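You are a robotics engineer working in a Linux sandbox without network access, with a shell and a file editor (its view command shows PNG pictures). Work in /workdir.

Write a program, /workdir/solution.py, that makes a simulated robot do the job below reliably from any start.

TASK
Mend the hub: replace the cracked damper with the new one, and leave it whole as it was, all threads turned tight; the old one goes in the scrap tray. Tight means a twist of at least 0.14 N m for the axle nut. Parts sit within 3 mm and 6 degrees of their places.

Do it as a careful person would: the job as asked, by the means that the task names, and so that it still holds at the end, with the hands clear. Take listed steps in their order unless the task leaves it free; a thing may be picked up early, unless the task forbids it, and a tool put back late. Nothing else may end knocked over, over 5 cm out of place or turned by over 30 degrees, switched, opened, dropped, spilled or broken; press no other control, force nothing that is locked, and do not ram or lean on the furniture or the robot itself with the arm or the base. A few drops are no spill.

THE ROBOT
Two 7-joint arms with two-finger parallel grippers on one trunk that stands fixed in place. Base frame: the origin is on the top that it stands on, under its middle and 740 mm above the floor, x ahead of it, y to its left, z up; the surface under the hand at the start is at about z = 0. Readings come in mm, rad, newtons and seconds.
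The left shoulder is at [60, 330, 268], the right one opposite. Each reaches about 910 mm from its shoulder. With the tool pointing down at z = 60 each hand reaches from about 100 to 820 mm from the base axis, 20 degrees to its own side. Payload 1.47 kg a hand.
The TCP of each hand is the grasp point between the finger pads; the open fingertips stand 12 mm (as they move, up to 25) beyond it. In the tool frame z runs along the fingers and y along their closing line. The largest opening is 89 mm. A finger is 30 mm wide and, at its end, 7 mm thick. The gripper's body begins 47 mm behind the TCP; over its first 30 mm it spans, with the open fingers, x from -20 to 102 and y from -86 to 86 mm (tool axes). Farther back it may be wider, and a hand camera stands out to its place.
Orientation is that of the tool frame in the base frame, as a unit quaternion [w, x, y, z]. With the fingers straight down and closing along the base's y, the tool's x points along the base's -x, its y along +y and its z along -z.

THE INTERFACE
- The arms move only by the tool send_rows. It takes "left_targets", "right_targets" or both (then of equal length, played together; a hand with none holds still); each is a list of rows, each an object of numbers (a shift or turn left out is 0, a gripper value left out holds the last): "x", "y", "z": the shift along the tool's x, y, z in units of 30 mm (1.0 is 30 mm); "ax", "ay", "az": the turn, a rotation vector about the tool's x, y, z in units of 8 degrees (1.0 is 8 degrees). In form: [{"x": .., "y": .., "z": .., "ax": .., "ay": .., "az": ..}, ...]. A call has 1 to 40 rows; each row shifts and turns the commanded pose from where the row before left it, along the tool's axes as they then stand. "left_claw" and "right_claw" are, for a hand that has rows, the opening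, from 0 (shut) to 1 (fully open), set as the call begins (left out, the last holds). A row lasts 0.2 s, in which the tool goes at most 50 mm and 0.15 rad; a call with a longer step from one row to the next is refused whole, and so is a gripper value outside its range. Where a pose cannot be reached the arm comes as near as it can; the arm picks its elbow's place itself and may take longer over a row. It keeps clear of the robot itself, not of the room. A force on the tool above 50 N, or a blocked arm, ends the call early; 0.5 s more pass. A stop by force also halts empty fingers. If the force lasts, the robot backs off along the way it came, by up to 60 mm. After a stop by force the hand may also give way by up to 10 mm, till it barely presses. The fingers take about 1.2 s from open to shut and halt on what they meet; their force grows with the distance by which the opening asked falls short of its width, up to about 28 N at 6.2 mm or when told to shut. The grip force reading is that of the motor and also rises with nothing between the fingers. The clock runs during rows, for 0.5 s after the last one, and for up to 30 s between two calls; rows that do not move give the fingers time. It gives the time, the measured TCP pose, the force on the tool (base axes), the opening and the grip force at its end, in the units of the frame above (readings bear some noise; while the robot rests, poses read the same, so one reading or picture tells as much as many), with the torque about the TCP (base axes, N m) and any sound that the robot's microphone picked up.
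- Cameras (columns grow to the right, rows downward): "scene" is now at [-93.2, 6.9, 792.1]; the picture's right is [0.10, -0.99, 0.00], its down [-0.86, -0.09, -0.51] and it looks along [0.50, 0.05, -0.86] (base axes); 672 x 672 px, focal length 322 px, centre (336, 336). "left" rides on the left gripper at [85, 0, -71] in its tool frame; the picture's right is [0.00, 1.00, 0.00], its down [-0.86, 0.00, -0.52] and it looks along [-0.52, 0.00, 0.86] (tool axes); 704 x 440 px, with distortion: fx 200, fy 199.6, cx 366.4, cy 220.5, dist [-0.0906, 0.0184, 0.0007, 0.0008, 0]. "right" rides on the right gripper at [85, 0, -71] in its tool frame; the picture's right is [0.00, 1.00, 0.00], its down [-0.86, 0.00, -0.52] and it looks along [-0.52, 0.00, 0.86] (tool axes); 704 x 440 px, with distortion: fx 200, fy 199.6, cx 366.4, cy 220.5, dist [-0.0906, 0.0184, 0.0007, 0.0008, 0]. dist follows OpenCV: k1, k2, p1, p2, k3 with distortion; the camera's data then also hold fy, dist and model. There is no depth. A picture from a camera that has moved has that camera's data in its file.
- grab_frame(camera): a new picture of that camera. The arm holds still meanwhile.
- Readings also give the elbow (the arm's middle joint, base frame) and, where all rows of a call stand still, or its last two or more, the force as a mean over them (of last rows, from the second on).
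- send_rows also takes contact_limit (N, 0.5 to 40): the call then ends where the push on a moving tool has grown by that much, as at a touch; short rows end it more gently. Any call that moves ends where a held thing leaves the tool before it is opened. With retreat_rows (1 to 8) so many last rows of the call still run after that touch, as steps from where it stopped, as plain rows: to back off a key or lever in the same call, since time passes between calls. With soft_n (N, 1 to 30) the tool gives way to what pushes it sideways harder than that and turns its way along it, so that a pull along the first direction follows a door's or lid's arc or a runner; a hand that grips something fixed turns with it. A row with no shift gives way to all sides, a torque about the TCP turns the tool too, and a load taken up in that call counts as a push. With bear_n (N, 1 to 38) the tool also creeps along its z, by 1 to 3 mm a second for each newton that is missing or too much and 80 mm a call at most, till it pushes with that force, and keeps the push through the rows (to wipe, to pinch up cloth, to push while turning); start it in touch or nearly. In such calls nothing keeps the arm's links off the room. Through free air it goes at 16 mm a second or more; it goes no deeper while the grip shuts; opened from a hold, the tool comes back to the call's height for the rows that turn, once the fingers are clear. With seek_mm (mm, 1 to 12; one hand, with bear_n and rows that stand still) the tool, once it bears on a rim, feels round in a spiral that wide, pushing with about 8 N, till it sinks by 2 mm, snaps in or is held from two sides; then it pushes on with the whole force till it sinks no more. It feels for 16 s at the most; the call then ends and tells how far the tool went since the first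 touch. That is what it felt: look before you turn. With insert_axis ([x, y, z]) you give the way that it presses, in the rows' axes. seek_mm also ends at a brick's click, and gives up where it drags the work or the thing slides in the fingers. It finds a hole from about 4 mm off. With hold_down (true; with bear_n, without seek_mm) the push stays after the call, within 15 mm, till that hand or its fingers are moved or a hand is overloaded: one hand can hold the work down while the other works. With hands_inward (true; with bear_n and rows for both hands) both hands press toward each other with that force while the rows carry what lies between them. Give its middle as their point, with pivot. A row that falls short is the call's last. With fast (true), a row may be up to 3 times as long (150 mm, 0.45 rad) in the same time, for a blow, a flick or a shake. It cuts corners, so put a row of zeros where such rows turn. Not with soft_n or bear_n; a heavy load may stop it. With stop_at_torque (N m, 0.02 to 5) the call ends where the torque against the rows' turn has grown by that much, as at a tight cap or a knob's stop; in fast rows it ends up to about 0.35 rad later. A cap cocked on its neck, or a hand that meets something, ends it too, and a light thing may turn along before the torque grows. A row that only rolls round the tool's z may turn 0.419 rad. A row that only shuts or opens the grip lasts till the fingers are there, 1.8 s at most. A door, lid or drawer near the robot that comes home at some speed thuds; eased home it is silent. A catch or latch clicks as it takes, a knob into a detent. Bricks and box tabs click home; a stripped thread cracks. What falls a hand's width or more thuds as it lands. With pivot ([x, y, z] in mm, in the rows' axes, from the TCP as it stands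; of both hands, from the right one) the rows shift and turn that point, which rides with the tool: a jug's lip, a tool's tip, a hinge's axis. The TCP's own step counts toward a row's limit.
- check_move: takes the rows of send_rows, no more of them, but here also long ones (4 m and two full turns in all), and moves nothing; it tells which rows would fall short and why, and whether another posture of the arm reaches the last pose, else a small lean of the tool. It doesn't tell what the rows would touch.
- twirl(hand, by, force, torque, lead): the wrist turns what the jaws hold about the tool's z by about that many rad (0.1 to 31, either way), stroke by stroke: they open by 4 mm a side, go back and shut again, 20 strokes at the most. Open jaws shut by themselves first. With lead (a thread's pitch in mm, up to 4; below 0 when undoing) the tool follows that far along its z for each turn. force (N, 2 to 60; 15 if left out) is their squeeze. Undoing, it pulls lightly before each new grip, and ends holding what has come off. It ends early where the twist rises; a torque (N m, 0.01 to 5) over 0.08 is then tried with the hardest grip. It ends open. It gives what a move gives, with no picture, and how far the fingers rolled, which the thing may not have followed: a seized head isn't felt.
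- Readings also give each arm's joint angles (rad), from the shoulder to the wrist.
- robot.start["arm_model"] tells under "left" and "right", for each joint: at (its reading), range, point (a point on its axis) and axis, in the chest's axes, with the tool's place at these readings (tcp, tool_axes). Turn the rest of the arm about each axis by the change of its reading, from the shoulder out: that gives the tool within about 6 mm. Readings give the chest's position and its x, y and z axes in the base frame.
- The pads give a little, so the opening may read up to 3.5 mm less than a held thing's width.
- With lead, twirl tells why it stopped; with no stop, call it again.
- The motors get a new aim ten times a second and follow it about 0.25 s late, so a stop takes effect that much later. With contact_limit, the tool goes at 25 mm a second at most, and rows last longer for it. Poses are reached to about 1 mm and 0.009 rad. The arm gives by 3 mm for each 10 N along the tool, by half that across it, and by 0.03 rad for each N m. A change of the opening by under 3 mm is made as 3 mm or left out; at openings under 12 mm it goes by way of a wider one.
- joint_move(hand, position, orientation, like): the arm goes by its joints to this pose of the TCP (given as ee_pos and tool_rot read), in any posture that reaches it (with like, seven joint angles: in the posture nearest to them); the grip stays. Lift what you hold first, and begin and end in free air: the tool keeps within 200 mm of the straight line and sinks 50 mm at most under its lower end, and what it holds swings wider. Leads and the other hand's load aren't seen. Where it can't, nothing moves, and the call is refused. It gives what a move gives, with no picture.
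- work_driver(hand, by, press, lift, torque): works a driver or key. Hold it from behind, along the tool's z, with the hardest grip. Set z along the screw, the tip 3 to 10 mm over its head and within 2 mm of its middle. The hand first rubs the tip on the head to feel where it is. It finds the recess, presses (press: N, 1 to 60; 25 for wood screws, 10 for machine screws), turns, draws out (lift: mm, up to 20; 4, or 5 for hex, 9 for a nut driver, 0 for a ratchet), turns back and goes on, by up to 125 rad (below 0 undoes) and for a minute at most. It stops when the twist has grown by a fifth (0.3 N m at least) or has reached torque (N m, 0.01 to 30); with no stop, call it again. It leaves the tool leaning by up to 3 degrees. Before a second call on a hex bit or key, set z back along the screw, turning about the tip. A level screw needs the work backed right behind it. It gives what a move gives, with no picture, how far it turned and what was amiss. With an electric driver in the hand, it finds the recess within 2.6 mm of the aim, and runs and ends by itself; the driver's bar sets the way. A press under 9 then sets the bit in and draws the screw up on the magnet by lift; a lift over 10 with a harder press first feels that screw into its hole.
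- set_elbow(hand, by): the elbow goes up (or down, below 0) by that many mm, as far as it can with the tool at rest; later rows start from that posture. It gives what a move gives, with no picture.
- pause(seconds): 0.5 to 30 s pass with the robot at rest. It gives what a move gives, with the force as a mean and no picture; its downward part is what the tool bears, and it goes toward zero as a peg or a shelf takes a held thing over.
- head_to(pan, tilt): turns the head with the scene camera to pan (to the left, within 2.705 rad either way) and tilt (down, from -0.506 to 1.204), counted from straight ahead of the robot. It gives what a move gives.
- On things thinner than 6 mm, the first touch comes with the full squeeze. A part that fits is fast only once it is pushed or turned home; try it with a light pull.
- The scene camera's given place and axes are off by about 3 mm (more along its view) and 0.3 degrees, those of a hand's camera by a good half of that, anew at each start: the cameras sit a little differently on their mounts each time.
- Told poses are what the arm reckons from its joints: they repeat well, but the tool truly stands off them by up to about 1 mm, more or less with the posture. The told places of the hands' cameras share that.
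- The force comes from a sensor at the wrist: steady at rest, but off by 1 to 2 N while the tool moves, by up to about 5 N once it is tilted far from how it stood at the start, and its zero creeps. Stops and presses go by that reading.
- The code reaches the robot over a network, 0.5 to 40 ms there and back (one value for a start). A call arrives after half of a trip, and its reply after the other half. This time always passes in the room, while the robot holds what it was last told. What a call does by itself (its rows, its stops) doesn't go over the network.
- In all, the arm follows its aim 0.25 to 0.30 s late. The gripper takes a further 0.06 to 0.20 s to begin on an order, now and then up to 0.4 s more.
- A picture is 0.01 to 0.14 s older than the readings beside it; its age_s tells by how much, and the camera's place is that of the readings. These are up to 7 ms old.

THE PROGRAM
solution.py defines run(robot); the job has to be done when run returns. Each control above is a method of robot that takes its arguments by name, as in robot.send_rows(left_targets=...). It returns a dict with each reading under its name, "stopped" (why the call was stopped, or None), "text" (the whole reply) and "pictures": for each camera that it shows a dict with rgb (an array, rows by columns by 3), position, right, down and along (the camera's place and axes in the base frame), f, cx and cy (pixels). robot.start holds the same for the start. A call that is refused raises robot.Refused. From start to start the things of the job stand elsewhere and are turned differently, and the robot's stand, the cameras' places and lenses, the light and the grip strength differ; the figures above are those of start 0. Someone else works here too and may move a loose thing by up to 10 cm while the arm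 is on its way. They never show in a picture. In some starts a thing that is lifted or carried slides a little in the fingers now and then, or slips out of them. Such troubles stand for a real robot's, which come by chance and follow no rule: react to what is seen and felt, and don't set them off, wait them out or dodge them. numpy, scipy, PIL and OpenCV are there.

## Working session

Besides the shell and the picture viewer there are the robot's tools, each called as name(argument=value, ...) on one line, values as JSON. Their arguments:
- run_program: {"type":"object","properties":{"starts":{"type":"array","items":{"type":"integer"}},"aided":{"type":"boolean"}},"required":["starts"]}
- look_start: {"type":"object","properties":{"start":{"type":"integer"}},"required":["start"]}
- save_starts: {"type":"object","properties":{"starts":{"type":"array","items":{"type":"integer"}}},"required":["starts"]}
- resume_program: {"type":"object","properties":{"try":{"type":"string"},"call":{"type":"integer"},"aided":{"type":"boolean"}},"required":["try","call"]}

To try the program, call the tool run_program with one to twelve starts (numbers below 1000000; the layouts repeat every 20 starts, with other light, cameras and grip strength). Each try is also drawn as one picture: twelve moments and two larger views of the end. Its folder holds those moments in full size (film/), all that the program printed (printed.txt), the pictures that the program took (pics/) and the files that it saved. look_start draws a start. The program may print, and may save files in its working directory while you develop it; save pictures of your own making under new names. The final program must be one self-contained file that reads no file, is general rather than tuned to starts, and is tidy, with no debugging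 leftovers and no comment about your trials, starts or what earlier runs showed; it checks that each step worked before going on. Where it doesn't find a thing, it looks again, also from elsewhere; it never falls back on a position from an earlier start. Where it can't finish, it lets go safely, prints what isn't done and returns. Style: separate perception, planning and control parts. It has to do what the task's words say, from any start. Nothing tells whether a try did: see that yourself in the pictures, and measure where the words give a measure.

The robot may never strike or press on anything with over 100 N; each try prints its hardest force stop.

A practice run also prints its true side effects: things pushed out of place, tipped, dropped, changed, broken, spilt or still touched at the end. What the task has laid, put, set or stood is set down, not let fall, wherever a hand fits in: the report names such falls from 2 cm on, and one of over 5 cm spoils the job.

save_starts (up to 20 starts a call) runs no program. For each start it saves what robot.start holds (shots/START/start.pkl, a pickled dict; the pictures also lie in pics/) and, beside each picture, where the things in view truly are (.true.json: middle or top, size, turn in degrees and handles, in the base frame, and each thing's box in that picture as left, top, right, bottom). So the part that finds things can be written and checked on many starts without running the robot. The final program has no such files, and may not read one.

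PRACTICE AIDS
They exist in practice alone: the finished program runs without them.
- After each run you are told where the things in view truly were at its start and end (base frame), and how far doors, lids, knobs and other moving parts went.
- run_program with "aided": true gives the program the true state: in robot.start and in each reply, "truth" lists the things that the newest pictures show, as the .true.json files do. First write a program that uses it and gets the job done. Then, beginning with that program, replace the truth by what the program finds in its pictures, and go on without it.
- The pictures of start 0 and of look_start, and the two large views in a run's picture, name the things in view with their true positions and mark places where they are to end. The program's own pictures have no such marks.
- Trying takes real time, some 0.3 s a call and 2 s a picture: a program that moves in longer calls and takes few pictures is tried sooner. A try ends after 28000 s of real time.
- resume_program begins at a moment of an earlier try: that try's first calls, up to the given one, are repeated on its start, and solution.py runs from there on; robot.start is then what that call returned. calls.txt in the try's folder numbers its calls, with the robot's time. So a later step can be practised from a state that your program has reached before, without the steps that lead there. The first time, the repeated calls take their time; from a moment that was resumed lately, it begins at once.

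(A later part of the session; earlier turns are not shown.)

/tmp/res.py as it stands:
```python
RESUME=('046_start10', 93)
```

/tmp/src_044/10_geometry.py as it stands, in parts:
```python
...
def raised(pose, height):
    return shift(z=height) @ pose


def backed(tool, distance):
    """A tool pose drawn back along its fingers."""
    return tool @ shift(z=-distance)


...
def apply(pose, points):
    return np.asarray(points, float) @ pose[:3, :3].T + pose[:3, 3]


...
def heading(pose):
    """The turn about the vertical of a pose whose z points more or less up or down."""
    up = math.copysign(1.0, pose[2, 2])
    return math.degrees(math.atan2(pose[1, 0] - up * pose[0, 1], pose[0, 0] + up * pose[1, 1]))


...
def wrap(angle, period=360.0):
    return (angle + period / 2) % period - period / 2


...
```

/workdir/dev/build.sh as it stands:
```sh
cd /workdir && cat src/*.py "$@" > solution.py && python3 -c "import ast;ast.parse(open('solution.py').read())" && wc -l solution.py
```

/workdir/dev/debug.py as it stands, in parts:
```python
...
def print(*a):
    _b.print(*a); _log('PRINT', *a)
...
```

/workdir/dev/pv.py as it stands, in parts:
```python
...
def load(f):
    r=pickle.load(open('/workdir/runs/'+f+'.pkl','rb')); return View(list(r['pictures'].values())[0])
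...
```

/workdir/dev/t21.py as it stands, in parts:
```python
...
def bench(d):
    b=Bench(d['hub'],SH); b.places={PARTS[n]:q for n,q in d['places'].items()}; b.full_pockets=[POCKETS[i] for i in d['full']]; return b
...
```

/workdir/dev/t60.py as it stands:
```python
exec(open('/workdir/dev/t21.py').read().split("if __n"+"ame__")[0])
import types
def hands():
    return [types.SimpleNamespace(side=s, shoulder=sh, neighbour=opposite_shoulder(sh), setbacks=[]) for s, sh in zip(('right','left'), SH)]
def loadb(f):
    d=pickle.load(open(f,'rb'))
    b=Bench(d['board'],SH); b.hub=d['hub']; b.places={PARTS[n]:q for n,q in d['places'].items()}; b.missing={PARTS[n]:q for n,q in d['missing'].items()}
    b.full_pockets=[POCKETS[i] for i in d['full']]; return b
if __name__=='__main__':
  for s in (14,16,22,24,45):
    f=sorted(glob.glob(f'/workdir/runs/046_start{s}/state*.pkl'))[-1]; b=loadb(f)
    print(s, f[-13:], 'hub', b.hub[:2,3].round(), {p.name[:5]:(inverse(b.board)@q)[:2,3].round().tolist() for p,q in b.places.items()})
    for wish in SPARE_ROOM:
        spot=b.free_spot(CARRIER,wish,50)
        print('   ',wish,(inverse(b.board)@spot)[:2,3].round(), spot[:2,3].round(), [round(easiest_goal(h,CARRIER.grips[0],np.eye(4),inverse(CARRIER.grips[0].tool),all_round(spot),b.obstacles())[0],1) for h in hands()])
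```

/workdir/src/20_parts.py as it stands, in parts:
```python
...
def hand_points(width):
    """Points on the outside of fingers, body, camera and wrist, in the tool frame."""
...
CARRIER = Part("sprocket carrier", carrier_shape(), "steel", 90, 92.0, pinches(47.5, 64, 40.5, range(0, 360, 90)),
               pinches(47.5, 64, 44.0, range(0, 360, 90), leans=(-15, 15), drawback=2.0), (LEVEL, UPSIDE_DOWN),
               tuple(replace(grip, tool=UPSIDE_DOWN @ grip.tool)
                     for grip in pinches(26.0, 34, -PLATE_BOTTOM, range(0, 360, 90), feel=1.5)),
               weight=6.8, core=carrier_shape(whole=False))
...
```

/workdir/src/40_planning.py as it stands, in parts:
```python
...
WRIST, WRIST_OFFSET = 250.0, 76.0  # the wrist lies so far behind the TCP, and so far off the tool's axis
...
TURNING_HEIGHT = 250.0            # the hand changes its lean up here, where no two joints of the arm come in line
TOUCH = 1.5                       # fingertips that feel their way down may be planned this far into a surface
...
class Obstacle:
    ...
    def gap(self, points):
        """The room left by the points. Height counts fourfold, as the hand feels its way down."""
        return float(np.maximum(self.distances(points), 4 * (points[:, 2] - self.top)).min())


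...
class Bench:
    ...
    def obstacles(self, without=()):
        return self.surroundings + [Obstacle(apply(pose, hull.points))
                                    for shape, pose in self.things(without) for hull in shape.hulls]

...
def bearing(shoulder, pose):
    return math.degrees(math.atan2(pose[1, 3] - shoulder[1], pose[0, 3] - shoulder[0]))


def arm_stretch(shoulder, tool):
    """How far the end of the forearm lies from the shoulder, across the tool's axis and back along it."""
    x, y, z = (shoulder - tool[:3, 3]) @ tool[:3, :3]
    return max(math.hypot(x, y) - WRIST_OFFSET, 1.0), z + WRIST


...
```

resume_program(try="046_start10", call=93, aided=true)

```text
start 10: the program ran to its end; ended at 780 s after 154 calls; force stops 0; side effects: none; picture: runs/047_start10/film.png
truly, at the start (base frame, mm): damper middle [275.0, 111.0, 24.0], turned -131.0 degrees; damper middle [262.0, -27.0, 100.0], turned 45.0 degrees; damper middle [206.0, -27.0, 100.0], turned 135.0 degrees; sprocket carrier middle [234.0, -55.0, 119.0], turned -90.0 degrees; axle collar middle [234.0, -55.0, 156.0], turned -90.0 degrees; axle washer middle [234.0, -55.0, 166.0], turned -90.0 degrees; axle nut middle [234.0, -55.0, 174.0], turned -90.0 degrees; cracked damper middle [206.0, -83.0, 100.0], turned -135.0 degrees; scrap tray top [322.0, 275.0, 16.0], turned -90.0 degrees; wheel hub middle [234.0, -55.0, 98.0], turned -90.0 degrees; hub board middle [302.0, -55.0, 10.0], turned -90.0 degrees; scrap tray middle [322.0, 275.0, 26.0], turned -90.0 degrees; hub leaflet middle [591.0, -361.0, 133.0], turned -90.0 degrees
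truly, at the end (base frame, mm): damper middle [206.0, -84.0, 100.0], turned -135.0 degrees; damper middle [263.0, -83.0, 100.0], turned -44.0 degrees; damper middle [262.0, -27.0, 100.0], turned 45.0 degrees; damper middle [206.0, -27.0, 100.0], turned 135.0 degrees; sprocket carrier middle [235.0, -55.0, 119.0], turned 1.0 degrees; axle collar middle [234.0, -56.0, 156.0], turned -96.0 degrees; axle washer middle [235.0, -56.0, 166.0], turned -90.0 degrees; axle nut middle [234.0, -55.0, 174.0], turned 126.0 degrees; cracked damper middle [324.0, 274.0, 28.0], turned -90.0 degrees; scrap tray top [322.0, 275.0, 16.0], turned -90.0 degrees; blue work t-shirt middle [268.0, 493.0, 43.0], its own corners (two of the hem, then the upper outer ends) [[385.0, 459.0, 2.0], [315.0, 600.0, 2.0], [264.0, 571.0, 9.0], [293.0, 451.0, 1.0]], the middle of its top edge [201.0, 597.0, 5.0], 12% lying open; scrap tray middle [322.0, 275.0, 26.0], turned -90.0 degrees; hub leaflet middle [591.0, -361.0, 133.0], turned -90.0 degrees; yellow bullet plug middle [174.0, 716.0, 6.0], turned 180.0 degrees; green bullet plug middle [210.0, 746.0, 6.0], turned 180.0 degrees
```

```bash
cd /workdir && head -48 runs/047_start10/log.txt | cut -c1-215; echo "RESUME=('046_start61', 119)" > /tmp/res.py; sh dev/build.sh dev/debug.py /tmp/res.py
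```

```text
[0] ===== take off the sprocket carrier
[0] saved state at call 93 step 5
[0] saved state at call 93 step 5
[349]    . send_ r 4 {'right_claw': 1.0} (287.3,-134.3,224.1 h29.9 t0.6) F [-0.3, -0.1, 0.2] Tz 0.0 w 88.8 J 0.3 -0.6 0.4 2.6 0.2 1.2 -0.0 e -72 -351 534  
[349] look 1 right (287.7,-134.8,224.1 h29.9 t0.6)
[349] suspects sprocket carrier 0 [] TRUE 263,-147,0/81 h-78 t69 7s
[357]    . send_ r 2 {'right_claw': 1.0} (259.9,-148.0,229.0 h30.0 t0.2) F [-0.3, -0.2, 0.2] Tz 0.0 w 88.8 J 0.3 -0.8 0.3 2.6 0.2 1.2 -0.0 e -104 -368 513  
[357] look 2 right (260.3,-148.5,229.0 h30.0 t0.2)
[361]    . send_ r 16 {'right_claw': 1.0} (260.4,-148.3,229.9 h150.2 t0.2) F [-0.6, -0.1, 0.0] Tz 0.0 w 88.8 J 0.8 -0.7 -0.1 2.6 -0.1 1.2 -1.8 e -39 -449 522  
[361] look 3 right (260.8,-148.8,229.9 h150.2 t0.2)
[368]    . send_ r 33 {'right_claw': 1.0} (260.3,-147.7,229.3 h-89.8 t0.3) F [-0.5, 0.1, 0.2] Tz -0.01 w 88.8 J -0.2 -1.0 0.7 2.6 0.6 1.4 1.7 e -152 -255 463  
[368] look 4 right (260.7,-148.2,229.3 h-89.8 t0.3)
[368] locate sprocket carrier lead [ 260. -149.   80.] (256.4,-122.6,72.2 h-76.9 t69.4) mid [ 262.6 -147.5   81.9] up [-0.94 -0.01  0.35] tilt 69 m 0.44 TRUE 263,-147,0/81 h-78 t69 5s
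[368] plan (256.4,-122.6,72.2 h-76.9 t69.4) None
[368] plan (256.4,-122.6,72.2 h-76.9 t69.4) None
[368] plan (256.4,-122.6,72.2 h-76.9 t69.4) ('right', '(270.9,-180.5,101.1 h-76.8 t54.4)', 47.5, 2.99)
[377]    . send_ r 14 {'right_claw': 0.7191011235955056} (279.3,-215.7,127.7 h-76.4 t54.4) F [0.3, -1.0, -0.2] Tz 0.02 w 64.0 J -0.1 -0.3 -0.1 2.8 0.8 1.3 0.6 e 31 -333 564  
[377] look 5 right (279.7,-216.2,127.7 h-76.4 t54.4)
[377] find sprocket carrier near (256.4,-122.6,72.2 h-76.9 t69.4) 30 -> (255.5,-122.0,71.8 h-76.6 t69.4) m 0.75 tint [0.   0.02] TRUE 263,-147,0/81 h-78 t69
[380]    . send_ r 1  (277.5,-209.2,122.3 h-76.3 t54.2) F [0.7, -1.1, -0.4] Tz 0.05 w 64.0 J -0.1 -0.3 -0.1 2.8 0.8 1.3 0.6 e 32 -332 564  
[380] look 6 right (277.9,-209.7,122.3 h-76.3 t54.2)
[380] find sprocket carrier near (255.5,-122.0,71.8 h-76.6 t69.4) 30 -> (256.3,-121.9,72.0 h-76.5 t69.4) m 0.75 tint [0.   0.01] TRUE 263,-147,0/81 h-78 t69
[385]    . send_ r 8 {'contact_limit': 6} (270.7,-179.5,101.0 h-76.5 t54.3) F [0.7, -1.2, -0.4] Tz 0.05 w 64.0 J -0.0 -0.2 -0.0 2.9 1.0 1.2 0.5 e 47 -332 565  
[387]    . send_ r 1 {'right_claw': 0.0} (271.0,-179.7,101.1 h-76.5 t54.2) F [0.7, -1.3, 0.0] Tz 0.05 w 47.2 J -0.0 -0.2 -0.0 2.9 1.0 1.2 0.5 e 47 -332 565  
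[388]    . send_ r 3  (270.8,-180.6,116.2 h-76.3 t53.8) F [0.9, -4.1, -7.1] Tz 0.05 w 47.2 J -0.0 -0.3 -0.0 2.9 1.0 1.2 0.6 e 25 -331 564  
[393]    . send_ r 24  (358.7,-224.0,100.0 h-59.7 t14.8) F [-0.3, 0.7, -6.5] Tz 0.0 w 47.2 J -0.3 -0.4 0.8 2.8 0.1 0.6 1.5 e -12 -272 551  
[393] look 7 right (359.1,-224.5,100.0 h-59.7 t14.8)
[393] held sprocket carrier exp (362.2,-229.1,33.4 h-59.8 t0.3) -> None  TRUE 366,-236,10/63 h-59 t21
[395]    . send_ r 1  (360.8,-224.6,92.8 h-59.9 t15.1) F [0.8, -3.2, -0.1] Tz 0.02 w 47.2 J -0.3 -0.4 0.8 2.8 0.0 0.6 1.5 e -3 -271 553  
[396]    . send_ r 8 {'contact_limit': 10.8} (358.9,-224.0,77.9 h-59.9 t15.1) F [-1.3, 0.5, -4.4] Tz -0.02 w 47.2 J -0.3 -0.3 0.9 2.8 -0.0 0.6 1.6 e 11 -271 556 STOP stopped in row 7 (right hand): the force on the t
[398]    . send_ r 1 {'right_claw': 0.7191011235955056} (359.6,-224.1,78.0 h-59.9 t15.1) F [-0.3, 0.6, 0.5] Tz -0.01 w 64.0 J -0.3 -0.3 0.9 2.8 -0.0 0.6 1.6 e 12 -271 556  
[399]    . send_ r 3  (352.9,-213.5,121.2 h-59.9 t15.2) F [-0.3, 0.6, 0.1] Tz -0.02 w 64.0 J -0.2 -0.5 0.8 2.8 0.1 0.7 1.5 e -34 -274 545  
[399] look 8 right (353.3,-214.0,121.2 h-59.9 t15.2)
[399] find sprocket carrier near (362.9,-229.4,12.0 h-60.1 t0.0) 30 -> (363.2,-230.6,12.3 h-58.7 t0.0) m 0.80 tint [0.01 0.01] TRUE 363,-230,12/40 h-58 t0
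[399] plan (363.2,-230.6,12.3 h-58.7 t0.0) ('right', '(363.2,-230.6,75.6 h31.3 t0.0)', 47.5, 0.28)
[404]    . send_ r 20 {'right_claw': 0.7191011235955056} (363.1,-230.0,120.7 h31.1 t0.4) F [-0.2, 0.4, -0.2] Tz 0.0 w 64.0 J 0.3 -0.3 0.1 2.7 0.0 0.8 -0.2 e 12 -340 562  
[404] look 9 right (363.5,-230.5,120.7 h31.1 t0.4)
[404] find sprocket carrier near (363.2,-230.6,12.3 h-58.7 t0.0) 30 -> (362.4,-230.4,11.9 h-58.7 t0.0) m 0.77 tint [0.   0.02] TRUE 363,-230,12/40 h-58 t0
[406]    . send_ r 1  (362.0,-229.8,112.6 h31.0 t0.2) F [0.0, 0.1, 0.2] Tz 0.0 w 64.0 J 0.3 -0.3 0.1 2.7 0.0 0.7 -0.2 e 17 -338 562  
[406] look 10 right (362.4,-230.3,112.6 h31.0 t0.2)
[406] find sprocket carrier near (362.4,-230.4,11.9 h-58.7 t0.0) 30 -> (363.2,-230.3,12.5 h-58.7 t0.0) m 0.79 tint [0.01 0.02] TRUE 363,-230,12/40 h-58 t0
[409]    . send_ r 8 {'contact_limit': 6} (363.8,-229.3,75.4 h31.0 t0.2) F [-0.3, 0.3, 0.1] Tz -0.01 w 64.0 J 0.3 -0.2 0.1 2.8 0.0 0.6 -0.2 e 50 -329 566  
[411]    . send_ r 1 {'right_claw': 0.0} (363.9,-229.6,75.6 h30.9 t0.1) F [1.7, -2.3, 0.1] Tz 0.07 w 47.2 J 0.3 -0.2 0.1 2.8 0.0 0.6 -0.2 e 50 -329 566  
[412]    . send_ r 3  (362.9,-229.8,92.5 h31.0 t0.2) F [-0.3, 0.2, -7.0] Tz 0.0 w 47.2 J 0.3 -0.3 0.1 2.8 0.0 0.7 -0.2 e 34 -333 565  
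[415]    . send_ r 12  (287.6,-242.3,96.2 h89.4 t0.2) F [-0.2, 0.1, -6.7] Tz 0.01 w 47.2 J 0.5 -0.6 -0.1 3.0 -0.1 0.8 -1.1 e -51 -390 538  
[415] look 11 right (288.0,-242.8,96.2 h89.4 t0.2)
[415] held sprocket carrier exp (288.1,-243.8,33.1 h-0.2 t0.1) -> (287.7,-243.3,33.0 h-0.4 t0.2) m 0.73 TRUE 288,-243,32/60 h0 t0
[417]    . send_ r 1  (288.6,-243.0,86.5 h89.8 t0.2) F [-0.3, 0.0, -6.5] Tz 0.0 w 47.2 J 0.5 -0.6 -0.1 3.0 -0.1 0.7 -1.1 e -40 -385 543  
1921 solution.py
```

resume_program(try="046_start61", call=119, aided=true)

```text
start 61: the program ran to its end; ended at 812 s after 120 calls; force stops 0; side effects: none; picture: runs/048_start61/film.png
truly, at the start (base frame, mm): damper middle [152.0, -55.0, 24.0], turned -8.0 degrees; sprocket carrier middle [234.0, -205.0, 119.0], turned -90.0 degrees; axle collar middle [234.0, -205.0, 156.0], turned -90.0 degrees; axle washer middle [234.0, -205.0, 166.0], turned -90.0 degrees; axle nut middle [234.0, -205.0, 174.0], turned -90.0 degrees; scrap tray top [322.0, 125.0, 16.0], turned -90.0 degrees; hub leaflet middle [585.0, -516.0, 133.0], turned -89.0 degrees; wheel hub middle [234.0, -205.0, 98.0], turned -90.0 degrees; scrap tray middle [322.0, 125.0, 26.0], turned -90.0 degrees; hub board middle [302.0, -205.0, 10.0], turned -90.0 degrees
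truly, at the end (base frame, mm): damper middle [152.0, -55.0, 24.0], turned -8.0 degrees; damper middle [262.0, -233.0, 100.0], turned -45.0 degrees; damper middle [262.0, -177.0, 100.0], turned 45.0 degrees; damper middle [206.0, -177.0, 100.0], turned 135.0 degrees; sprocket carrier middle [306.0, -280.0, 75.0], turned 85.0 degrees; axle collar middle [393.0, -189.0, 21.0], turned -78.0 degrees; axle washer middle [282.0, -544.0, 18.0], turned -123.0 degrees; axle nut middle [395.0, -248.0, 19.0], turned 60.0 degrees; cracked damper middle [206.0, -233.0, 100.0], turned -135.0 degrees; scrap tray top [322.0, 125.0, 16.0], turned -90.0 degrees; blue work t-shirt middle [268.0, 343.0, 43.0], its own corners (two of the hem, then the upper outer ends) [[385.0, 309.0, 2.0], [314.0, 451.0, 2.0], [264.0, 421.0, 9.0], [293.0, 301.0, 1.0]], the middle of its top edge [201.0, 447.0, 5.0], 12% lying open; hub leaflet middle [585.0, -516.0, 133.0], turned -89.0 degrees; wheel hub middle [234.0, -205.0, 98.0], turned -90.0 degrees; red bullet plug middle [102.0, 566.0, 6.0], turned -180.0 degrees; hub board middle [302.0, -205.0, 10.0], turned -90.0 degrees
Mishap: there is no room to take the sprocket carrier.
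Mishap: there is no room to take the sprocket carrier.
Mishap: there is no room to take the sprocket carrier.
Mishap: there is no room to take the sprocket carrier.
Mishap: there is no room to take the sprocket carrier.
Mishap: there is no room to take the sprocket carrier.
Mishap: there is no room to take the sprocket carrier.
Mishap: there is no room to take the sprocket carrier.
Mishap: there is no room to take the sprocket carrier.
Mishap: there is no room to take the sprocket carrier.
Stopped: too many mishaps. Not done: take off the sprocket carrier; find the cracked damper; put the cracked damper in the tray; fit the new damper; refit the sprocket carrier; refit the collar; refit the washer; refit and tighten the axle nut; check that the cracked damper is still in the tray; take the hands away.
```

```bash
cd /workdir && echo "RESUME=('046_start16', 96)" > /tmp/res.py; sh dev/build.sh dev/debug.py /tmp/res.py; cat > dev/t65.py <<'EOF'
exec(open('/workdir/dev/t60.py').read().split("if __name__=='__main__':\n  for")[0])
f=sorted(glob.glob('/workdir/runs/048_start61/loc*.pkl'))[0]; d=pickle.load(open(f,'rb')); b=bench(d['bench']); p=d['result']; print(ps(p),p[:3,2])
for g in CARRIER.underside_grips:
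    tool=raised(p,TOUCH)@g.tool
    for h in hands():
        wrist=backed(tool,WRIST); ahead,above=arm_stretch(h.shoulder,tool)
        pts=np.vstack([apply(tool,hand_points(w)) for w in (g.width,g.opening)])
        print(h.side,ps(tool),'stretch',round(math.hypot(ahead,above)),'lifted',round(math.hypot(*arm_stretch(h.shoulder, raised(tool, TURNING_HEIGHT - tool[2, 3])))),'tw',round(wrap(heading(tool)-bearing(h.shoulder,wrist))),[(i,round(o.gap(pts))) for i,o in enumerate([h.neighbour,*b.obstacles([CARRIER])]) if o.gap(pts)<5])
EOF
python3 dev/t65.py
```

```text
1921 solution.py
(320.2,-291.7,91.8 h7.0 t133.2) [-0.58  0.44 -0.68]
right (322.8,-293.7,96.3 h7.0 t133.2) stretch 360 lifted 406 tw 17 [(6, -3)]
left (322.8,-293.7,96.3 h7.0 t133.2) stretch 785 lifted 809 tw 68 [(6, -3)]
right (322.8,-293.7,96.3 h97.0 t133.2) stretch 360 lifted 406 tw 107 [(6, -3)]
left (322.8,-293.7,96.3 h97.0 t133.2) stretch 785 lifted 809 tw 158 [(6, -3)]
right (322.8,-293.7,96.3 h-173.0 t133.2) stretch 360 lifted 406 tw -163 [(6, -3)]
left (322.8,-293.7,96.3 h-173.0 t133.2) stretch 785 lifted 809 tw -112 [(6, -3)]
right (322.8,-293.7,96.3 h-83.0 t133.2) stretch 360 lifted 406 tw -73 [(6, -3)]
left (322.8,-293.7,96.3 h-83.0 t133.2) stretch 785 lifted 809 tw -22 [(6, -3)]
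```

resume_program(try="046_start16", call=96, aided=true)

```text
start 16: the program ran to its end; ended at 767 s after 157 calls; force stops 0; side effects: none; picture: runs/049_start16/film.png
truly, at the start (base frame, mm): damper middle [344.0, -28.0, 24.0], turned -136.0 degrees; damper middle [256.0, -177.0, 100.0], turned 135.0 degrees; sprocket carrier middle [284.0, -205.0, 119.0], turned -90.0 degrees; axle collar middle [284.0, -205.0, 156.0], turned -90.0 degrees; axle washer middle [284.0, -205.0, 166.0], turned -90.0 degrees; axle nut middle [284.0, -205.0, 174.0], turned -90.0 degrees; scrap tray top [372.0, 125.0, 16.0], turned -90.0 degrees; wheel hub middle [284.0, -205.0, 98.0], turned -90.0 degrees; scrap tray middle [372.0, 125.0, 26.0], turned -90.0 degrees; hub board middle [352.0, -205.0, 10.0], turned -90.0 degrees
truly, at the end (base frame, mm): damper middle [312.0, -177.0, 100.0], turned 45.0 degrees; damper middle [255.0, -177.0, 100.0], turned 136.0 degrees; sprocket carrier middle [283.0, -206.0, 119.0], turned -89.0 degrees; axle collar middle [285.0, -205.0, 156.0], turned -144.0 degrees; axle washer middle [284.0, -206.0, 166.0], turned -89.0 degrees; axle nut middle [284.0, -205.0, 174.0], turned 6.0 degrees; cracked damper middle [374.0, 125.0, 28.0], turned -90.0 degrees; scrap tray top [372.0, 125.0, 16.0], turned -90.0 degrees; blue work t-shirt middle [318.0, 343.0, 43.0], its own corners (two of the hem, then the upper outer ends) [[435.0, 309.0, 2.0], [364.0, 451.0, 2.0], [314.0, 421.0, 9.0], [343.0, 301.0, 1.0]], the middle of its top edge [251.0, 447.0, 5.0], 12% lying open; red bullet plug middle [152.0, 566.0, 6.0], turned -180.0 degrees; wheel hub middle [284.0, -205.0, 98.0], turned -90.0 degrees; hub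 leaflet middle [630.0, -529.0, 133.0], turned -86.0 degrees; hub board middle [352.0, -205.0, 10.0], turned -90.0 degrees
```

```bash
cd /workdir && python3 - <<'EOF'
import pickle,glob
for run in ('046_start16','049_start16','046_start61'):
    last=None
    for f in sorted(glob.glob(f'runs/{run}/v*.pkl')):
        for t in pickle.load(open(f,'rb'))['truth']:
            if t['name']=='hub leaflet' and 'centre' in t and (t['centre'],t['yaw'])!=last:
                last=(t['centre'],t['yaw']); print(run,f[-8:],last)
EOF
grep -n "FORCED\|look 2[5-9]" runs/046_start16/log.txt | cut -c1-120; sed -n 1,200p runs/049_start16/log.txt | grep -v "send_\|look " | cut -c1-170 | head -30
```

```text
046_start16 v002.pkl ([630.0, -529.0, 133.0], -86.0)
049_start16 v001.pkl ([630.0, -529.0, 133.0], -86.0)
046_start61 v001.pkl ([585.0, -516.0, 133.0], -89.0)
130:[332] look 25 right (444.3,-189.5,86.6 h29.7 t0.3)
136:[336] look 26 right (283.5,-205.9,200.1 h-0.1 t0.2)
140:[336] look 27 right (283.9,-204.8,192.6 h-0.1 t0.2)
147:[346] FORCED DROP sprocket carrier (304.5,-276.3,198.6 h0.1 t0.0) 74
151:[350] look 28 right (283.6,-289.3,224.8 h90.1 t0.2)
158:[354] look 29 right (348.3,-323.1,224.7 h0.1 t0.1)
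[0] ===== take off the sprocket carrier
[0] saved state at call 96 step 5
[0] saved state at call 96 step 5
[351]    . set_e r 0 {'by': 200} (283.8,-289.5,225.2 h90.0 t0.1) F [0.0, -0.4, -0.1] Tz 0.0 w 88.8 J 0.4 -0.9 -0.2 2.8 -0.1 1.3 -1.3 e -125 -413 486 STOP out of reach ['r
[354] suspects sprocket carrier 1 ['(313.0,-432.9,65.0 h-177.1 t0.3)'] TRUE 314,-432,12/40 h93 t180 8s
[374] locate sprocket carrier lead [ 313. -433.   37.] (314.1,-431.9,66.2 h3.1 t0.0) mid [ 314.1 -431.9   38.7] up [-0. -0. -1.] tilt 180 m 0.63 TRUE 314,-432,12/40 h93 t
[374] plan (314.1,-431.9,66.2 h3.1 t0.0) None
[374] plan (314.1,-431.9,66.2 h3.1 t0.0) ('right', '(314.1,-431.9,70.6 h3.1 t0.0)', 26.0, 0.21)
[374] plan (283.8,-205.5,92.0 h0.1 t0.0) None
[386] find sprocket carrier near (314.1,-431.9,66.2 h3.1 t0.0) 30 -> (312.9,-431.8,65.2 h2.7 t0.0) m 0.65 tint [-0.    0.02] TRUE 314,-432,12/40 h93 t180
[387] find sprocket carrier near (312.9,-431.8,65.2 h2.7 t0.0) 30 -> (313.0,-431.8,65.6 h2.7 t0.0) m 0.63 tint [-0.    0.02] TRUE 314,-432,12/40 h93 t180
[420] held sprocket carrier exp (282.8,-205.7,200.9 h0.2 t0.1) -> (282.2,-205.4,201.1 h0.3 t0.1) m 0.71 TRUE 283,-205,200/229 h-90 t1
[420] hub False (284.0,-206.4,0.0 h0.9 t0.0) m 0.68 [([284.0, -205.0], -90.0)]
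[432] hub True (283.9,-206.3,0.0 h0.9 t0.0) m 0.59 [([284.0, -205.0], -90.0)]
[432] confirm sprocket carrier near (283.9,-206.3,92.0 h0.9 t0.0) -> (283.9,-206.3,92.0 h0.7 t0.0) m 0.63 tint [0.02 0.03] TRUE 284,-206,92/119 h-89 t0
[432] plan (283.9,-206.3,92.0 h0.7 t0.0) ('right', '(283.9,-206.3,155.3 h0.7 t0.0)', 47.5, 0.22)
[439] hub True (284.3,-206.1,0.0 h0.9 t0.0) m 0.66 [([284.0, -205.0], -90.0)]
[439] confirm sprocket carrier near (284.3,-206.1,92.0 h0.7 t0.0) -> (284.3,-206.1,92.0 h0.9 t0.0) m 0.69 tint [0.02 0.04] TRUE 284,-206,92/119 h-89 t0
[440] hub True (283.9,-206.0,0.0 h0.9 t0.0) m 0.64 [([284.0, -205.0], -90.0)]
[440] confirm sprocket carrier near (283.9,-206.0,92.0 h0.9 t0.0) -> (283.9,-206.0,92.0 h0.8 t0.0) m 0.69 tint [0.02 0.04] TRUE 284,-206,92/119 h-89 t0
[452] held sprocket carrier exp (342.6,-394.2,33.0 h-0.1 t0.1) -> (343.2,-393.2,33.0 h-0.1 t0.2) m 0.75 TRUE 343,-393,32/61 h-90 t1
[457] find sprocket carrier near (342.7,-394.2,12.0 h-0.1 t0.0) 30 -> (343.3,-394.8,12.3 h0.0 t0.0) m 0.75 tint [0.01 0.03] TRUE 343,-395,12/40 h-90 t0
[457] ===== find the cracked damper
[457] saved state at call 144 step 6
[461] hub False (284.0,-205.6,0.0 h0.1 t0.0) m 0.74 [([284.0, -205.0], -90.0)]
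[461] ===== put the cracked damper in the tray
[461] saved state at call 146 step 7
[461] plan (255.8,-233.9,88.0 h-134.9 t0.0) ('right', '(245.9,-243.8,122.3 h45.1 t0.0)', 70.0, 2.03)
[463] hub False (283.9,-205.2,0.0 h0.2 t0.0) m 0.73 [([284.0, -205.0], -90.0)]
[463] confirm cracked damper near (255.7,-233.6,88.0 h-134.8 t0.0) -> (255.7,-233.6,88.1 h-134.8 t0.0) m 0.52 tint [0.16 0.2 ] TRUE 256,-234,88/100 h-134 t0
```

```bash
cd /workdir && sh dev/build.sh dev/debug.py dev/flip.py
```

```text
1944 solution.py
```

run_program(starts=[14,22,24,45,3,7,12,19], aided=true)

```text
start 14: the program ran to its end; ended at 774 s after 255 calls; force stops 0; side effects: none; picture: runs/050_start14/film.png
truly, at the start (base frame, mm): damper middle [366.0, 28.0, 24.0], turned -7.0 degrees; sprocket carrier middle [284.0, -155.0, 119.0], turned -90.0 degrees; axle collar middle [284.0, -155.0, 156.0], turned -90.0 degrees; axle washer middle [284.0, -155.0, 166.0], turned -90.0 degrees; axle nut middle [284.0, -155.0, 174.0], turned -90.0 degrees; scrap tray top [372.0, 175.0, 16.0], turned -90.0 degrees; scrap tray middle [372.0, 175.0, 26.0], turned -90.0 degrees; wheel hub middle [284.0, -155.0, 98.0], turned -90.0 degrees; hub board middle [352.0, -155.0, 10.0], turned -90.0 degrees; blue work t-shirt middle [318.0, 393.0, 43.0], its own corners (two of the hem, then the upper outer ends) [[434.0, 359.0, 2.0], [364.0, 501.0, 2.0], [314.0, 471.0, 9.0], [343.0, 351.0, 1.0]], the middle of its top edge [251.0, 497.0, 5.0], 12% lying open
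truly, at the end (base frame, mm): damper middle [312.0, -183.0, 100.0], turned -45.0 degrees; damper middle [312.0, -126.0, 100.0], turned 45.0 degrees; damper middle [255.0, -127.0, 100.0], turned 136.0 degrees; sprocket carrier middle [284.0, -155.0, 119.0], turned -89.0 degrees; axle collar middle [284.0, -154.0, 156.0], turned -128.0 degrees; axle washer middle [285.0, -154.0, 166.0], turned -119.0 degrees; axle nut middle [284.0, -155.0, 174.0], turned 37.0 degrees; cracked damper middle [374.0, 176.0, 28.0], turned -90.0 degrees; scrap tray top [372.0, 175.0, 16.0], turned -90.0 degrees; blue work t-shirt middle [318.0, 393.0, 43.0], its own corners (two of the hem, then the upper outer ends) [[434.0, 359.0, 2.0], [364.0, 501.0, 2.0], [314.0, 471.0, 9.0], [343.0, 351.0, 1.0]], the middle of its top edge [251.0, 497.0, 5.0], 12% lying open; yellow bullet plug middle [224.0, 616.0, 6.0], turned -180.0 degrees; green bullet plug middle [260.0, 646.0, 6.0], turned -180.0 degrees; red bullet plug middle [152.0, 616.0, 6.0], turned -180.0 degrees; hub leaflet middle [643.0, -476.0, 133.0], turned -90.0 degrees; wheel hub middle [284.0, -155.0, 98.0], turned -90.0 degrees; scrap tray middle [372.0, 175.0, 26.0], turned -90.0 degrees
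Mishap: the sprocket carrier slipped out of the fingers.

start 22: the program ran to its end; ended at 823 s after 271 calls; force stops 0; side effects: none; picture: runs/050_start22/film.png
truly, at the start (base frame, mm): damper middle [241.0, -15.0, 24.0], turned -30.0 degrees; sprocket carrier middle [284.0, -205.0, 119.0], turned -90.0 degrees; axle collar middle [284.0, -205.0, 156.0], turned -90.0 degrees; axle washer middle [284.0, -205.0, 166.0], turned -90.0 degrees; axle nut middle [284.0, -205.0, 174.0], turned -90.0 degrees; scrap tray top [372.0, 125.0, 16.0], turned -90.0 degrees; scrap tray middle [372.0, 125.0, 26.0], turned -90.0 degrees; wheel hub middle [284.0, -205.0, 98.0], turned -90.0 degrees; hub board middle [352.0, -205.0, 10.0], turned -90.0 degrees; hub leaflet middle [631.0, -403.0, 133.0], turned -93.0 degrees
truly, at the end (base frame, mm): damper middle [312.0, -177.0, 100.0], turned 45.0 degrees; damper middle [255.0, -177.0, 100.0], turned 136.0 degrees; sprocket carrier middle [284.0, -206.0, 119.0], turned 91.0 degrees; axle collar middle [284.0, -206.0, 156.0], turned -58.0 degrees; axle washer middle [285.0, -206.0, 166.0], turned -90.0 degrees; axle nut middle [284.0, -205.0, 174.0], turned 8.0 degrees; cracked damper middle [371.0, 127.0, 28.0], turned -91.0 degrees; scrap tray top [372.0, 125.0, 16.0], turned -90.0 degrees; blue work t-shirt middle [318.0, 343.0, 43.0], its own corners (two of the hem, then the upper outer ends) [[435.0, 309.0, 2.0], [364.0, 451.0, 2.0], [314.0, 421.0, 9.0], [343.0, 301.0, 1.0]], the middle of its top edge [251.0, 447.0, 5.0], 12% lying open; red bullet plug middle [152.0, 566.0, 6.0], turned -180.0 degrees; wheel hub middle [284.0, -205.0, 98.0], turned -90.0 degrees; hub leaflet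 middle [631.0, -403.0, 133.0], turned -93.0 degrees; hub board middle [352.0, -205.0, 10.0], turned -90.0 degrees
Mishap: the sprocket carrier slipped out of the fingers.
Mishap: the sprocket carrier slipped out of the fingers.

start 24: the program ran to its end; ended at 709 s after 231 calls; force stops 0; side effects: none; picture: runs/050_start24/film.png
truly, at the start (base frame, mm): damper middle [169.0, -70.0, 24.0], turned 136.0 degrees; sprocket carrier middle [234.0, -205.0, 119.0], turned -90.0 degrees; axle collar middle [234.0, -205.0, 156.0], turned -90.0 degrees; axle washer middle [234.0, -205.0, 166.0], turned -90.0 degrees; axle nut middle [234.0, -205.0, 174.0], turned -90.0 degrees; scrap tray top [322.0, 125.0, 16.0], turned -90.0 degrees; scrap tray middle [322.0, 125.0, 26.0], turned -90.0 degrees; wheel hub middle [234.0, -205.0, 98.0], turned -90.0 degrees; hub leaflet middle [577.0, -513.0, 133.0], turned -91.0 degrees; hub board middle [302.0, -205.0, 10.0], turned -90.0 degrees
truly, at the end (base frame, mm): damper middle [263.0, -176.0, 100.0], turned 45.0 degrees; damper middle [205.0, -177.0, 100.0], turned 135.0 degrees; sprocket carrier middle [234.0, -206.0, 119.0], turned -89.0 degrees; axle collar middle [235.0, -205.0, 156.0], turned -53.0 degrees; axle washer middle [234.0, -206.0, 166.0], turned -119.0 degrees; axle nut middle [234.0, -205.0, 174.0], turned 35.0 degrees; cracked damper middle [322.0, 127.0, 28.0], turned -91.0 degrees; scrap tray top [322.0, 125.0, 16.0], turned -90.0 degrees; blue work t-shirt middle [268.0, 343.0, 43.0], its own corners (two of the hem, then the upper outer ends) [[385.0, 309.0, 2.0], [315.0, 450.0, 2.0], [264.0, 421.0, 9.0], [293.0, 301.0, 1.0]], the middle of its top edge [201.0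, 447.0, 5.0], 12% lying open; hub leaflet middle [577.0, -513.0, 133.0], turned -91.0 degrees; wheel hub middle [234.0, -205.0, 98.0], turned -90.0 degrees; red bullet plug middle [102.0, 566.0, 6.0], turned 180.0 degrees; hub board middle [302.0, -205.0, 10.0], turned -90.0 degrees
Mishap: the sprocket carrier slipped out of the fingers.

start 45: the program ran to its end; ended at 808 s after 275 calls; force stops 0; side effects: none; picture: runs/050_start45/film.png
truly, at the start (base frame, mm): damper middle [267.0, -24.0, 24.0], turned -61.0 degrees; sprocket carrier middle [284.0, -155.0, 119.0], turned -90.0 degrees; axle collar middle [284.0, -155.0, 156.0], turned -90.0 degrees; axle washer middle [284.0, -155.0, 166.0], turned -90.0 degrees; axle nut middle [284.0, -155.0, 174.0], turned -90.0 degrees; scrap tray top [372.0, 175.0, 16.0], turned -90.0 degrees; wheel hub middle [284.0, -155.0, 98.0], turned -90.0 degrees; hub board middle [352.0, -155.0, 10.0], turned -90.0 degrees; scrap tray middle [372.0, 175.0, 26.0], turned -90.0 degrees
truly, at the end (base frame, mm): damper middle [312.0, -127.0, 100.0], turned 45.0 degrees; damper middle [255.0, -127.0, 100.0], turned 136.0 degrees; sprocket carrier middle [284.0, -155.0, 119.0], turned -89.0 degrees; axle collar middle [284.0, -155.0, 156.0], turned -149.0 degrees; axle washer middle [284.0, -156.0, 166.0], turned -90.0 degrees; axle nut middle [284.0, -155.0, 174.0], turned 38.0 degrees; cracked damper middle [374.0, 178.0, 28.0], turned -90.0 degrees; scrap tray top [372.0, 175.0, 16.0], turned -90.0 degrees; blue work t-shirt middle [318.0, 393.0, 43.0], its own corners (two of the hem, then the upper outer ends) [[434.0, 359.0, 2.0], [364.0, 501.0, 2.0], [314.0, 471.0, 9.0], [343.0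, 351.0, 1.0]], the middle of its top edge [251.0, 497.0, 5.0], 12% lying open; red bullet plug middle [152.0, 616.0, 6.0], turned -180.0 degrees; hub leaflet middle [631.0, -504.0, 133.0], turned -90.0 degrees; wheel hub middle [284.0, -155.0, 98.0], turned -90.0 degrees; scrap tray middle [372.0, 175.0, 26.0], turned -90.0 degrees; hub board middle [352.0, -155.0, 10.0], turned -90.0 degrees
Mishap: the sprocket carrier slipped out of the fingers.
Mishap: the fingers met something on the way down to the sprocket carrier.

start 3: the program ran to its end; ended at 848 s after 281 calls; force stops 0; side effects: none; picture: runs/050_start3/film.png
truly, at the start (base frame, mm): damper middle [267.0, -70.0, 24.0], turned -116.0 degrees; damper middle [206.0, -177.0, 100.0], turned 135.0 degrees; sprocket carrier middle [234.0, -205.0, 119.0], turned -90.0 degrees; axle collar middle [234.0, -205.0, 156.0], turned -90.0 degrees; axle washer middle [234.0, -205.0, 166.0], turned -90.0 degrees; axle nut middle [234.0, -205.0, 174.0], turned -90.0 degrees; scrap tray top [322.0, 125.0, 16.0], turned -90.0 degrees; scrap tray middle [322.0, 125.0, 26.0], turned -90.0 degrees; wheel hub middle [234.0, -205.0, 98.0], turned -90.0 degrees; hub board middle [302.0, -205.0, 10.0], turned -90.0 degrees
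truly, at the end (base frame, mm): damper middle [262.0, -176.0, 100.0], turned 46.0 degrees; damper middle [206.0, -177.0, 100.0], turned 136.0 degrees; sprocket carrier middle [235.0, -205.0, 119.0], turned -90.0 degrees; axle collar middle [235.0, -205.0, 156.0], turned -57.0 degrees; axle washer middle [235.0, -205.0, 166.0], turned -119.0 degrees; axle nut middle [234.0, -205.0, 174.0], turned 36.0 degrees; cracked damper middle [322.0, 127.0, 28.0], turned -91.0 degrees; scrap tray top [322.0, 125.0, 16.0], turned -90.0 degrees; blue work t-shirt middle [268.0, 343.0, 43.0], its own corners (two of the hem, then the upper outer ends) [[385.0, 309.0, 2.0], [314.0, 451.0, 2.0], [264.0, 421.0, 9.0], [293.0, 301.0, 1.0]], the middle of its top edge [201.0, 447.0, 5.0], 12% lying open; hub leaflet middle [580.0, -457.0, 133.0], turned -88.0 degrees; wheel hub middle [234.0, -205.0, 98.0], turned -90.0 degrees; red bullet plug middle [102.0, 566.0, 6.0], turned -180.0 degrees; hub board middle [302.0, -205.0, 10.0], turned -90.0 degrees
Mishap: the sprocket carrier slipped out of the fingers.
Mishap: the sprocket carrier slipped out of the fingers.

start 7: the program ran to its end; ended at 793 s after 267 calls; force stops 0; side effects: none; picture: runs/050_start7/film.png
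truly, at the start (base frame, mm): damper middle [266.0, 50.0, 24.0], turned 126.0 degrees; sprocket carrier middle [234.0, -155.0, 119.0], turned -90.0 degrees; axle collar middle [234.0, -155.0, 156.0], turned -90.0 degrees; axle washer middle [234.0, -155.0, 166.0], turned -90.0 degrees; axle nut middle [234.0, -155.0, 174.0], turned -90.0 degrees; scrap tray top [322.0, 175.0, 16.0], turned -90.0 degrees; scrap tray middle [322.0, 175.0, 26.0], turned -90.0 degrees; wheel hub middle [234.0, -155.0, 98.0], turned -90.0 degrees; hub board middle [302.0, -155.0, 10.0], turned -90.0 degrees
truly, at the end (base frame, mm): damper middle [263.0, -184.0, 100.0], turned -44.0 degrees; damper middle [262.0, -126.0, 100.0], turned 46.0 degrees; damper middle [205.0, -127.0, 100.0], turned 136.0 degrees; sprocket carrier middle [235.0, -155.0, 119.0], turned -89.0 degrees; axle collar middle [235.0, -155.0, 156.0], turned -82.0 degrees; axle washer middle [235.0, -155.0, 166.0], turned -88.0 degrees; axle nut middle [234.0, -155.0, 174.0], turned -22.0 degrees; cracked damper middle [320.0, 178.0, 28.0], turned -90.0 degrees; scrap tray top [322.0, 175.0, 16.0], turned -90.0 degrees; blue work t-shirt middle [268.0, 393.0, 43.0], its own corners (two of the hem, then the upper outer ends) [[384.0, 359.0, 2.0], [314.0, 501.0, 2.0], [264.0, 471.0, 9.0], [293.0, 351.0, 1.0]], the middle of its top edge [201.0, 497.0, 5.0], 12% lying open; hub leaflet middle [570.0, -457.0, 133.0], turned -91.0 degrees; red bullet plug middle [102.0, 616.0, 6.0], turned -180.0 degrees; scrap tray middle [322.0, 175.0, 26.0], turned -90.0 degrees; wheel hub middle [234.0, -155.0, 98.0], turned -90.0 degrees; hub board middle [302.0, -155.0, 10.0], turned -90.0 degrees
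Mishap: the sprocket carrier slipped out of the fingers.

start 12: the program ran to its end; ended at 871 s after 286 calls; force stops 0; side effects: none; picture: runs/050_start12/film.png
truly, at the start (base frame, mm): damper middle [323.0, 34.0, 24.0], turned 98.0 degrees; sprocket carrier middle [234.0, -105.0, 119.0], turned -90.0 degrees; axle collar middle [234.0, -105.0, 156.0], turned -90.0 degrees; axle washer middle [234.0, -105.0, 166.0], turned -90.0 degrees; axle nut middle [234.0, -105.0, 174.0], turned -90.0 degrees; scrap tray top [250.0, 138.0, 16.0], turned 91.0 degrees; wheel hub middle [234.0, -105.0, 98.0], turned -90.0 degrees; hub board middle [302.0, -105.0, 10.0], turned -90.0 degrees; hub leaflet middle [583.0, -436.0, 133.0], turned -88.0 degrees; scrap tray middle [250.0, 138.0, 26.0], turned 91.0 degrees
truly, at the end (base frame, mm): damper middle [263.0, -133.0, 100.0], turned -45.0 degrees; sprocket carrier middle [234.0, -106.0, 119.0], turned -89.0 degrees; axle collar middle [234.0, -105.0, 156.0], turned -126.0 degrees; axle washer middle [234.0, -106.0, 166.0], turned -137.0 degrees; axle nut middle [234.0, -105.0, 174.0], turned -23.0 degrees; cracked damper middle [253.0, 138.0, 28.0], turned -90.0 degrees; scrap tray top [250.0, 138.0, 16.0], turned 91.0 degrees; blue work t-shirt middle [268.0, 443.0, 43.0], its own corners (two of the hem, then the upper outer ends) [[384.0, 409.0, 2.0], [314.0, 551.0, 2.0], [264.0, 521.0, 9.0], [293.0, 401.0, 1.0]], the middle of its top edge [201.0, 547.0, 5.0], 12% lying open; hub leaflet middle [583.0, -436.0, 133.0], turned -88.0 degrees; red bullet plug middle [102.0, 666.0, 6.0], turned -180.0 degrees
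Mishap: the sprocket carrier slipped out of the fingers.
Mishap: the sprocket carrier slipped out of the fingers.
Mishap: the fingers met something on the way down to the washer.

start 19: the program ran to its end; ended at 1808 s after 538 calls; force stops 0; side effects: none; picture: runs/050_start19/film.png
truly, at the start (base frame, mm): damper middle [371.0, 31.0, 24.0], turned 135.0 degrees; sprocket carrier middle [284.0, -105.0, 119.0], turned -90.0 degrees; axle collar middle [284.0, -105.0, 156.0], turned -90.0 degrees; axle washer middle [284.0, -105.0, 166.0], turned -90.0 degrees; axle nut middle [284.0, -105.0, 174.0], turned -90.0 degrees; scrap tray top [372.0, 225.0, 16.0], turned -90.0 degrees; wheel hub middle [284.0, -105.0, 98.0], turned -90.0 degrees; hub board middle [352.0, -105.0, 10.0], turned -90.0 degrees; scrap tray middle [372.0, 225.0, 26.0], turned -90.0 degrees
truly, at the end (base frame, mm): damper middle [313.0, -134.0, 100.0], turned -44.0 degrees; damper middle [313.0, -76.0, 100.0], turned 46.0 degrees; damper middle [255.0, -77.0, 100.0], turned 135.0 degrees; sprocket carrier middle [284.0, -106.0, 119.0], turned -89.0 degrees; axle collar middle [284.0, -105.0, 156.0], turned -97.0 degrees; axle washer middle [284.0, -106.0, 166.0], turned -119.0 degrees; axle nut middle [284.0, -105.0, 174.0], turned -20.0 degrees; cracked damper middle [374.0, 225.0, 28.0], turned -90.0 degrees; scrap tray top [372.0, 225.0, 16.0], turned -90.0 degrees; blue work t-shirt middle [318.0, 443.0, 43.0], its own corners (two of the hem, then the upper outer ends) [[435.0, 409.0, 2.0], [365.0, 550.0, 2.0], [314.0, 521.0, 9.0], [343.0, 401.0, 1.0]], the middle of its top edge [251.0, 547.0, 5.0], 12% lying open; scrap tray middle [372.0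, 225.0, 26.0], turned -90.0 degrees; hub leaflet middle [626.0, -457.0, 133.0], turned -94.0 degrees
Mishap: the sprocket carrier slipped out of the fingers.
Mishap: the new damper slipped out of the fingers.
Mishap: the fingers met something on the way down to the new damper.
Mishap: the fingers met something on the way down to the new damper.
Mishap: the fingers met something on the way down to the new damper.
Mishap: the sprocket carrier slipped out of the fingers.
Mishap: the sprocket carrier slipped out of the fingers.
Mishap: the sprocket carrier slipped out of the fingers.
Mishap: the fingers met something on the way down to the washer.
Mishap: the fingers met something on the way down to the axle nut.
```

```bash
cd /workdir && for s in 22 3 12 45; do echo "--- $s"; grep -B2 "PRINT" runs/050_start$s/log.txt | grep -v "^--" | grep -v "right_claw': 0.[37].*e [-0-9 ]*$" | cut -c1-200; grep "locate" runs/050_start$s/log.txt | cut -c1-190; done
```

```text
--- 22
[343] FORCED DROP sprocket carrier (305.2,-276.2,198.5 h0.1 t0.1) 74
[344]    . send_ r 2 {'right_claw': 0.7191011235955056} (319.4,-323.9,263.1 h0.1 t0.3) F [0.0, 0.2, 0.2] Tz 0.01 w 64.0 J 0.3 -0.8 -0.2 2.6 -0.1 1.4 0.2 e -103 -390 510  ['heard: thud']
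[344] PRINT Mishap: the sprocket carrier slipped out of the fingers.
[394]    . send_ r 25  (356.0,-100.8,319.8 h-0.7 t72.2) F [-0.6, 1.2, 0.4] Tz -0.1 w 0.0 J 0.4 -0.6 -0.3 2.7 1.2 1.2 -0.5 e -39 -391 542 STOP stopped in row 22 (right hand): the held thing left the to
[396] PRINT Mishap: the sprocket carrier slipped out of the fingers.
[371] locate sprocket carrier lead [ 306. -432.   38.] (306.2,-431.3,66.6 h-3.6 t0.0) mid [ 306.2 -431.3   39.1] up [ 0.  0. -1.] tilt 180 m 0.65 TRUE 305,-431,12/40 h86 t180 6s
[421] locate sprocket carrier lead [359. -59.  42.] (358.4,-57.2,68.8 h-179.6 t5.1) mid [358.3 -59.6  41.4] up [ 0.   -0.09 -1.  ] tilt 175 m 0.69 TRUE 358,-60,8/41 h90 t175 6s
--- 3
[353] FORCED DROP sprocket carrier (253.6,-275.5,199.6 h-0.1 t0.0) 74
[354] PRINT Mishap: the sprocket carrier slipped out of the fingers.
[403]    . send_ r 25  (265.0,-435.9,176.5 h4.9 t0.5) F [0.4, 0.3, -0.6] Tz 0.0 w 0.0 J -0.2 -0.9 -0.3 2.9 -0.2 1.2 -0.4 e -138 -307 489 STOP stopped in row 4 (right hand): the held thing left the too
[405] PRINT Mishap: the sprocket carrier slipped out of the fingers.
[384] locate sprocket carrier lead [ 262. -435.   38.] (263.0,-433.9,66.4 h5.1 t0.0) mid [ 263.  -433.9   38.9] up [ 0. -0. -1.] tilt 180 m 0.65 TRUE 264,-434,12/40 h95 t180 6s
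[433] locate sprocket carrier lead [ 265. -437.   39.] (265.3,-436.6,66.7 h4.9 t0.0) mid [ 265.3 -436.6   39.2] up [-0. -0. -1.] tilt 180 m 0.65 TRUE 266,-437,12/40 h95 t180 6s
--- 12
[339] FORCED DROP sprocket carrier (254.2,-176.8,198.1 h-0.0 t0.2) 74
[340]    . send_ r 2 {'right_claw': 0.7191011235955056} (267.9,-223.0,261.8 h-0.1 t0.3) F [0.1, -0.3, -0.1] Tz 0.0 w 64.0 J 0.3 -0.9 0.2 2.6 0.1 1.4 0.3 e -132 -373 492  ['heard: thud']
[340] PRINT Mishap: the sprocket carrier slipped out of the fingers.
[391]    . send_ r 3  (273.0,-351.6,87.7 h10.3 t0.1) F [0.4, -0.3, -0.5] Tz 0.01 w 0.0 J -0.2 -0.8 0.2 3.1 0.2 0.8 -0.4 e -97 -283 516 STOP stopped in row 3 (right hand): the held thing left the tool;
[392] PRINT Mishap: the sprocket carrier slipped out of the fingers.
[608]    . send_ r 8 {'contact_limit': 6} (279.0,-444.1,42.5 h-90.2 t0.2) F [0.2, -0.2, -0.5] Tz 0.0 w 49.7 J -0.8 -0.4 0.4 3.0 0.3 0.5 0.9 e 32 -272 559 STOP stopped in row 8 (right hand): the force 
[609]    . send_ r 1  (279.9,-443.4,85.2 h-90.6 t0.2) F [0.4, -0.4, -0.2] Tz 0.01 w 39.9 J -0.8 -0.6 0.4 3.0 0.3 0.7 0.9 e -11 -234 541  
[609] PRINT Mishap: the fingers met something on the way down to the washer.
[373] locate sprocket carrier lead [ 274. -354.   38.] (273.7,-352.3,66.1 h10.3 t0.0) mid [ 273.7 -352.3   38.6] up [-0.  0. -1.] tilt 180 m 0.65 TRUE 274,-351,12/40 h100 t180 6s
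[422] locate sprocket carrier lead [ 273. -352.   40.] (272.3,-352.2,66.7 h10.5 t0.0) mid [ 272.3 -352.2   39.2] up [-0.  0. -1.] tilt 180 m 0.63 TRUE 273,-352,12/40 h100 t180 6s
[634] locate washer lead [ 278. -441.   15.] (280.0,-441.9,17.1 h-96.3 t21.0) mid [ 280.  -442.4   18.3] up [-0.36 -0.03  0.93] tilt 21 m 0.85 TRUE 280,-443,10/18 h-125 t23 1s
--- 45
[342] FORCED DROP sprocket carrier (303.1,-226.8,199.1 h-0.1 t0.0) 74
[343]    . send_ r 2 {'right_claw': 0.7191011235955056} (318.1,-272.9,263.3 h0.3 t0.1) F [0.1, -0.1, 0.0] Tz 0.0 w 64.0 J 0.3 -0.8 -0.1 2.6 -0.0 1.3 0.3 e -95 -380 517  ['heard: thud']
[343] PRINT Mishap: the sprocket carrier slipped out of the fingers.
[383]    . send_ r 8 {'contact_limit': 6} (319.8,-395.3,78.2 h5.6 t0.3) F [-0.4, -0.4, -0.8] Tz 0.01 w 34.0 J 0.1 -0.4 -0.4 2.9 -0.3 0.7 -0.1 e -21 -360 553 STOP stopped in row 8 (right hand): the for
[384]    . send_ r 1  (318.0,-394.4,115.8 h5.6 t0.1) F [0.0, 0.1, 0.1] Tz 0.0 w 34.3 J 0.1 -0.6 -0.4 2.9 -0.3 0.8 -0.1 e -60 -361 539  
[384] PRINT Mishap: the fingers met something on the way down to the sprocket carrier.
[369] locate sprocket carrier lead [ 318. -397.   38.] (319.1,-395.7,66.6 h5.5 t0.0) mid [ 319.1 -395.7   39.1] up [-0. -0. -1.] tilt 180 m 0.68 TRUE 320,-395,12/40 h96 t180 6s
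[410] locate sprocket carrier lead [ 319. -396.   39.] (319.0,-395.7,66.5 h5.5 t0.0) mid [ 319.  -395.7   39. ] up [-0. -0. -1.] tilt 180 m 0.68 TRUE 320,-395,12/40 h96 t180 6s
```

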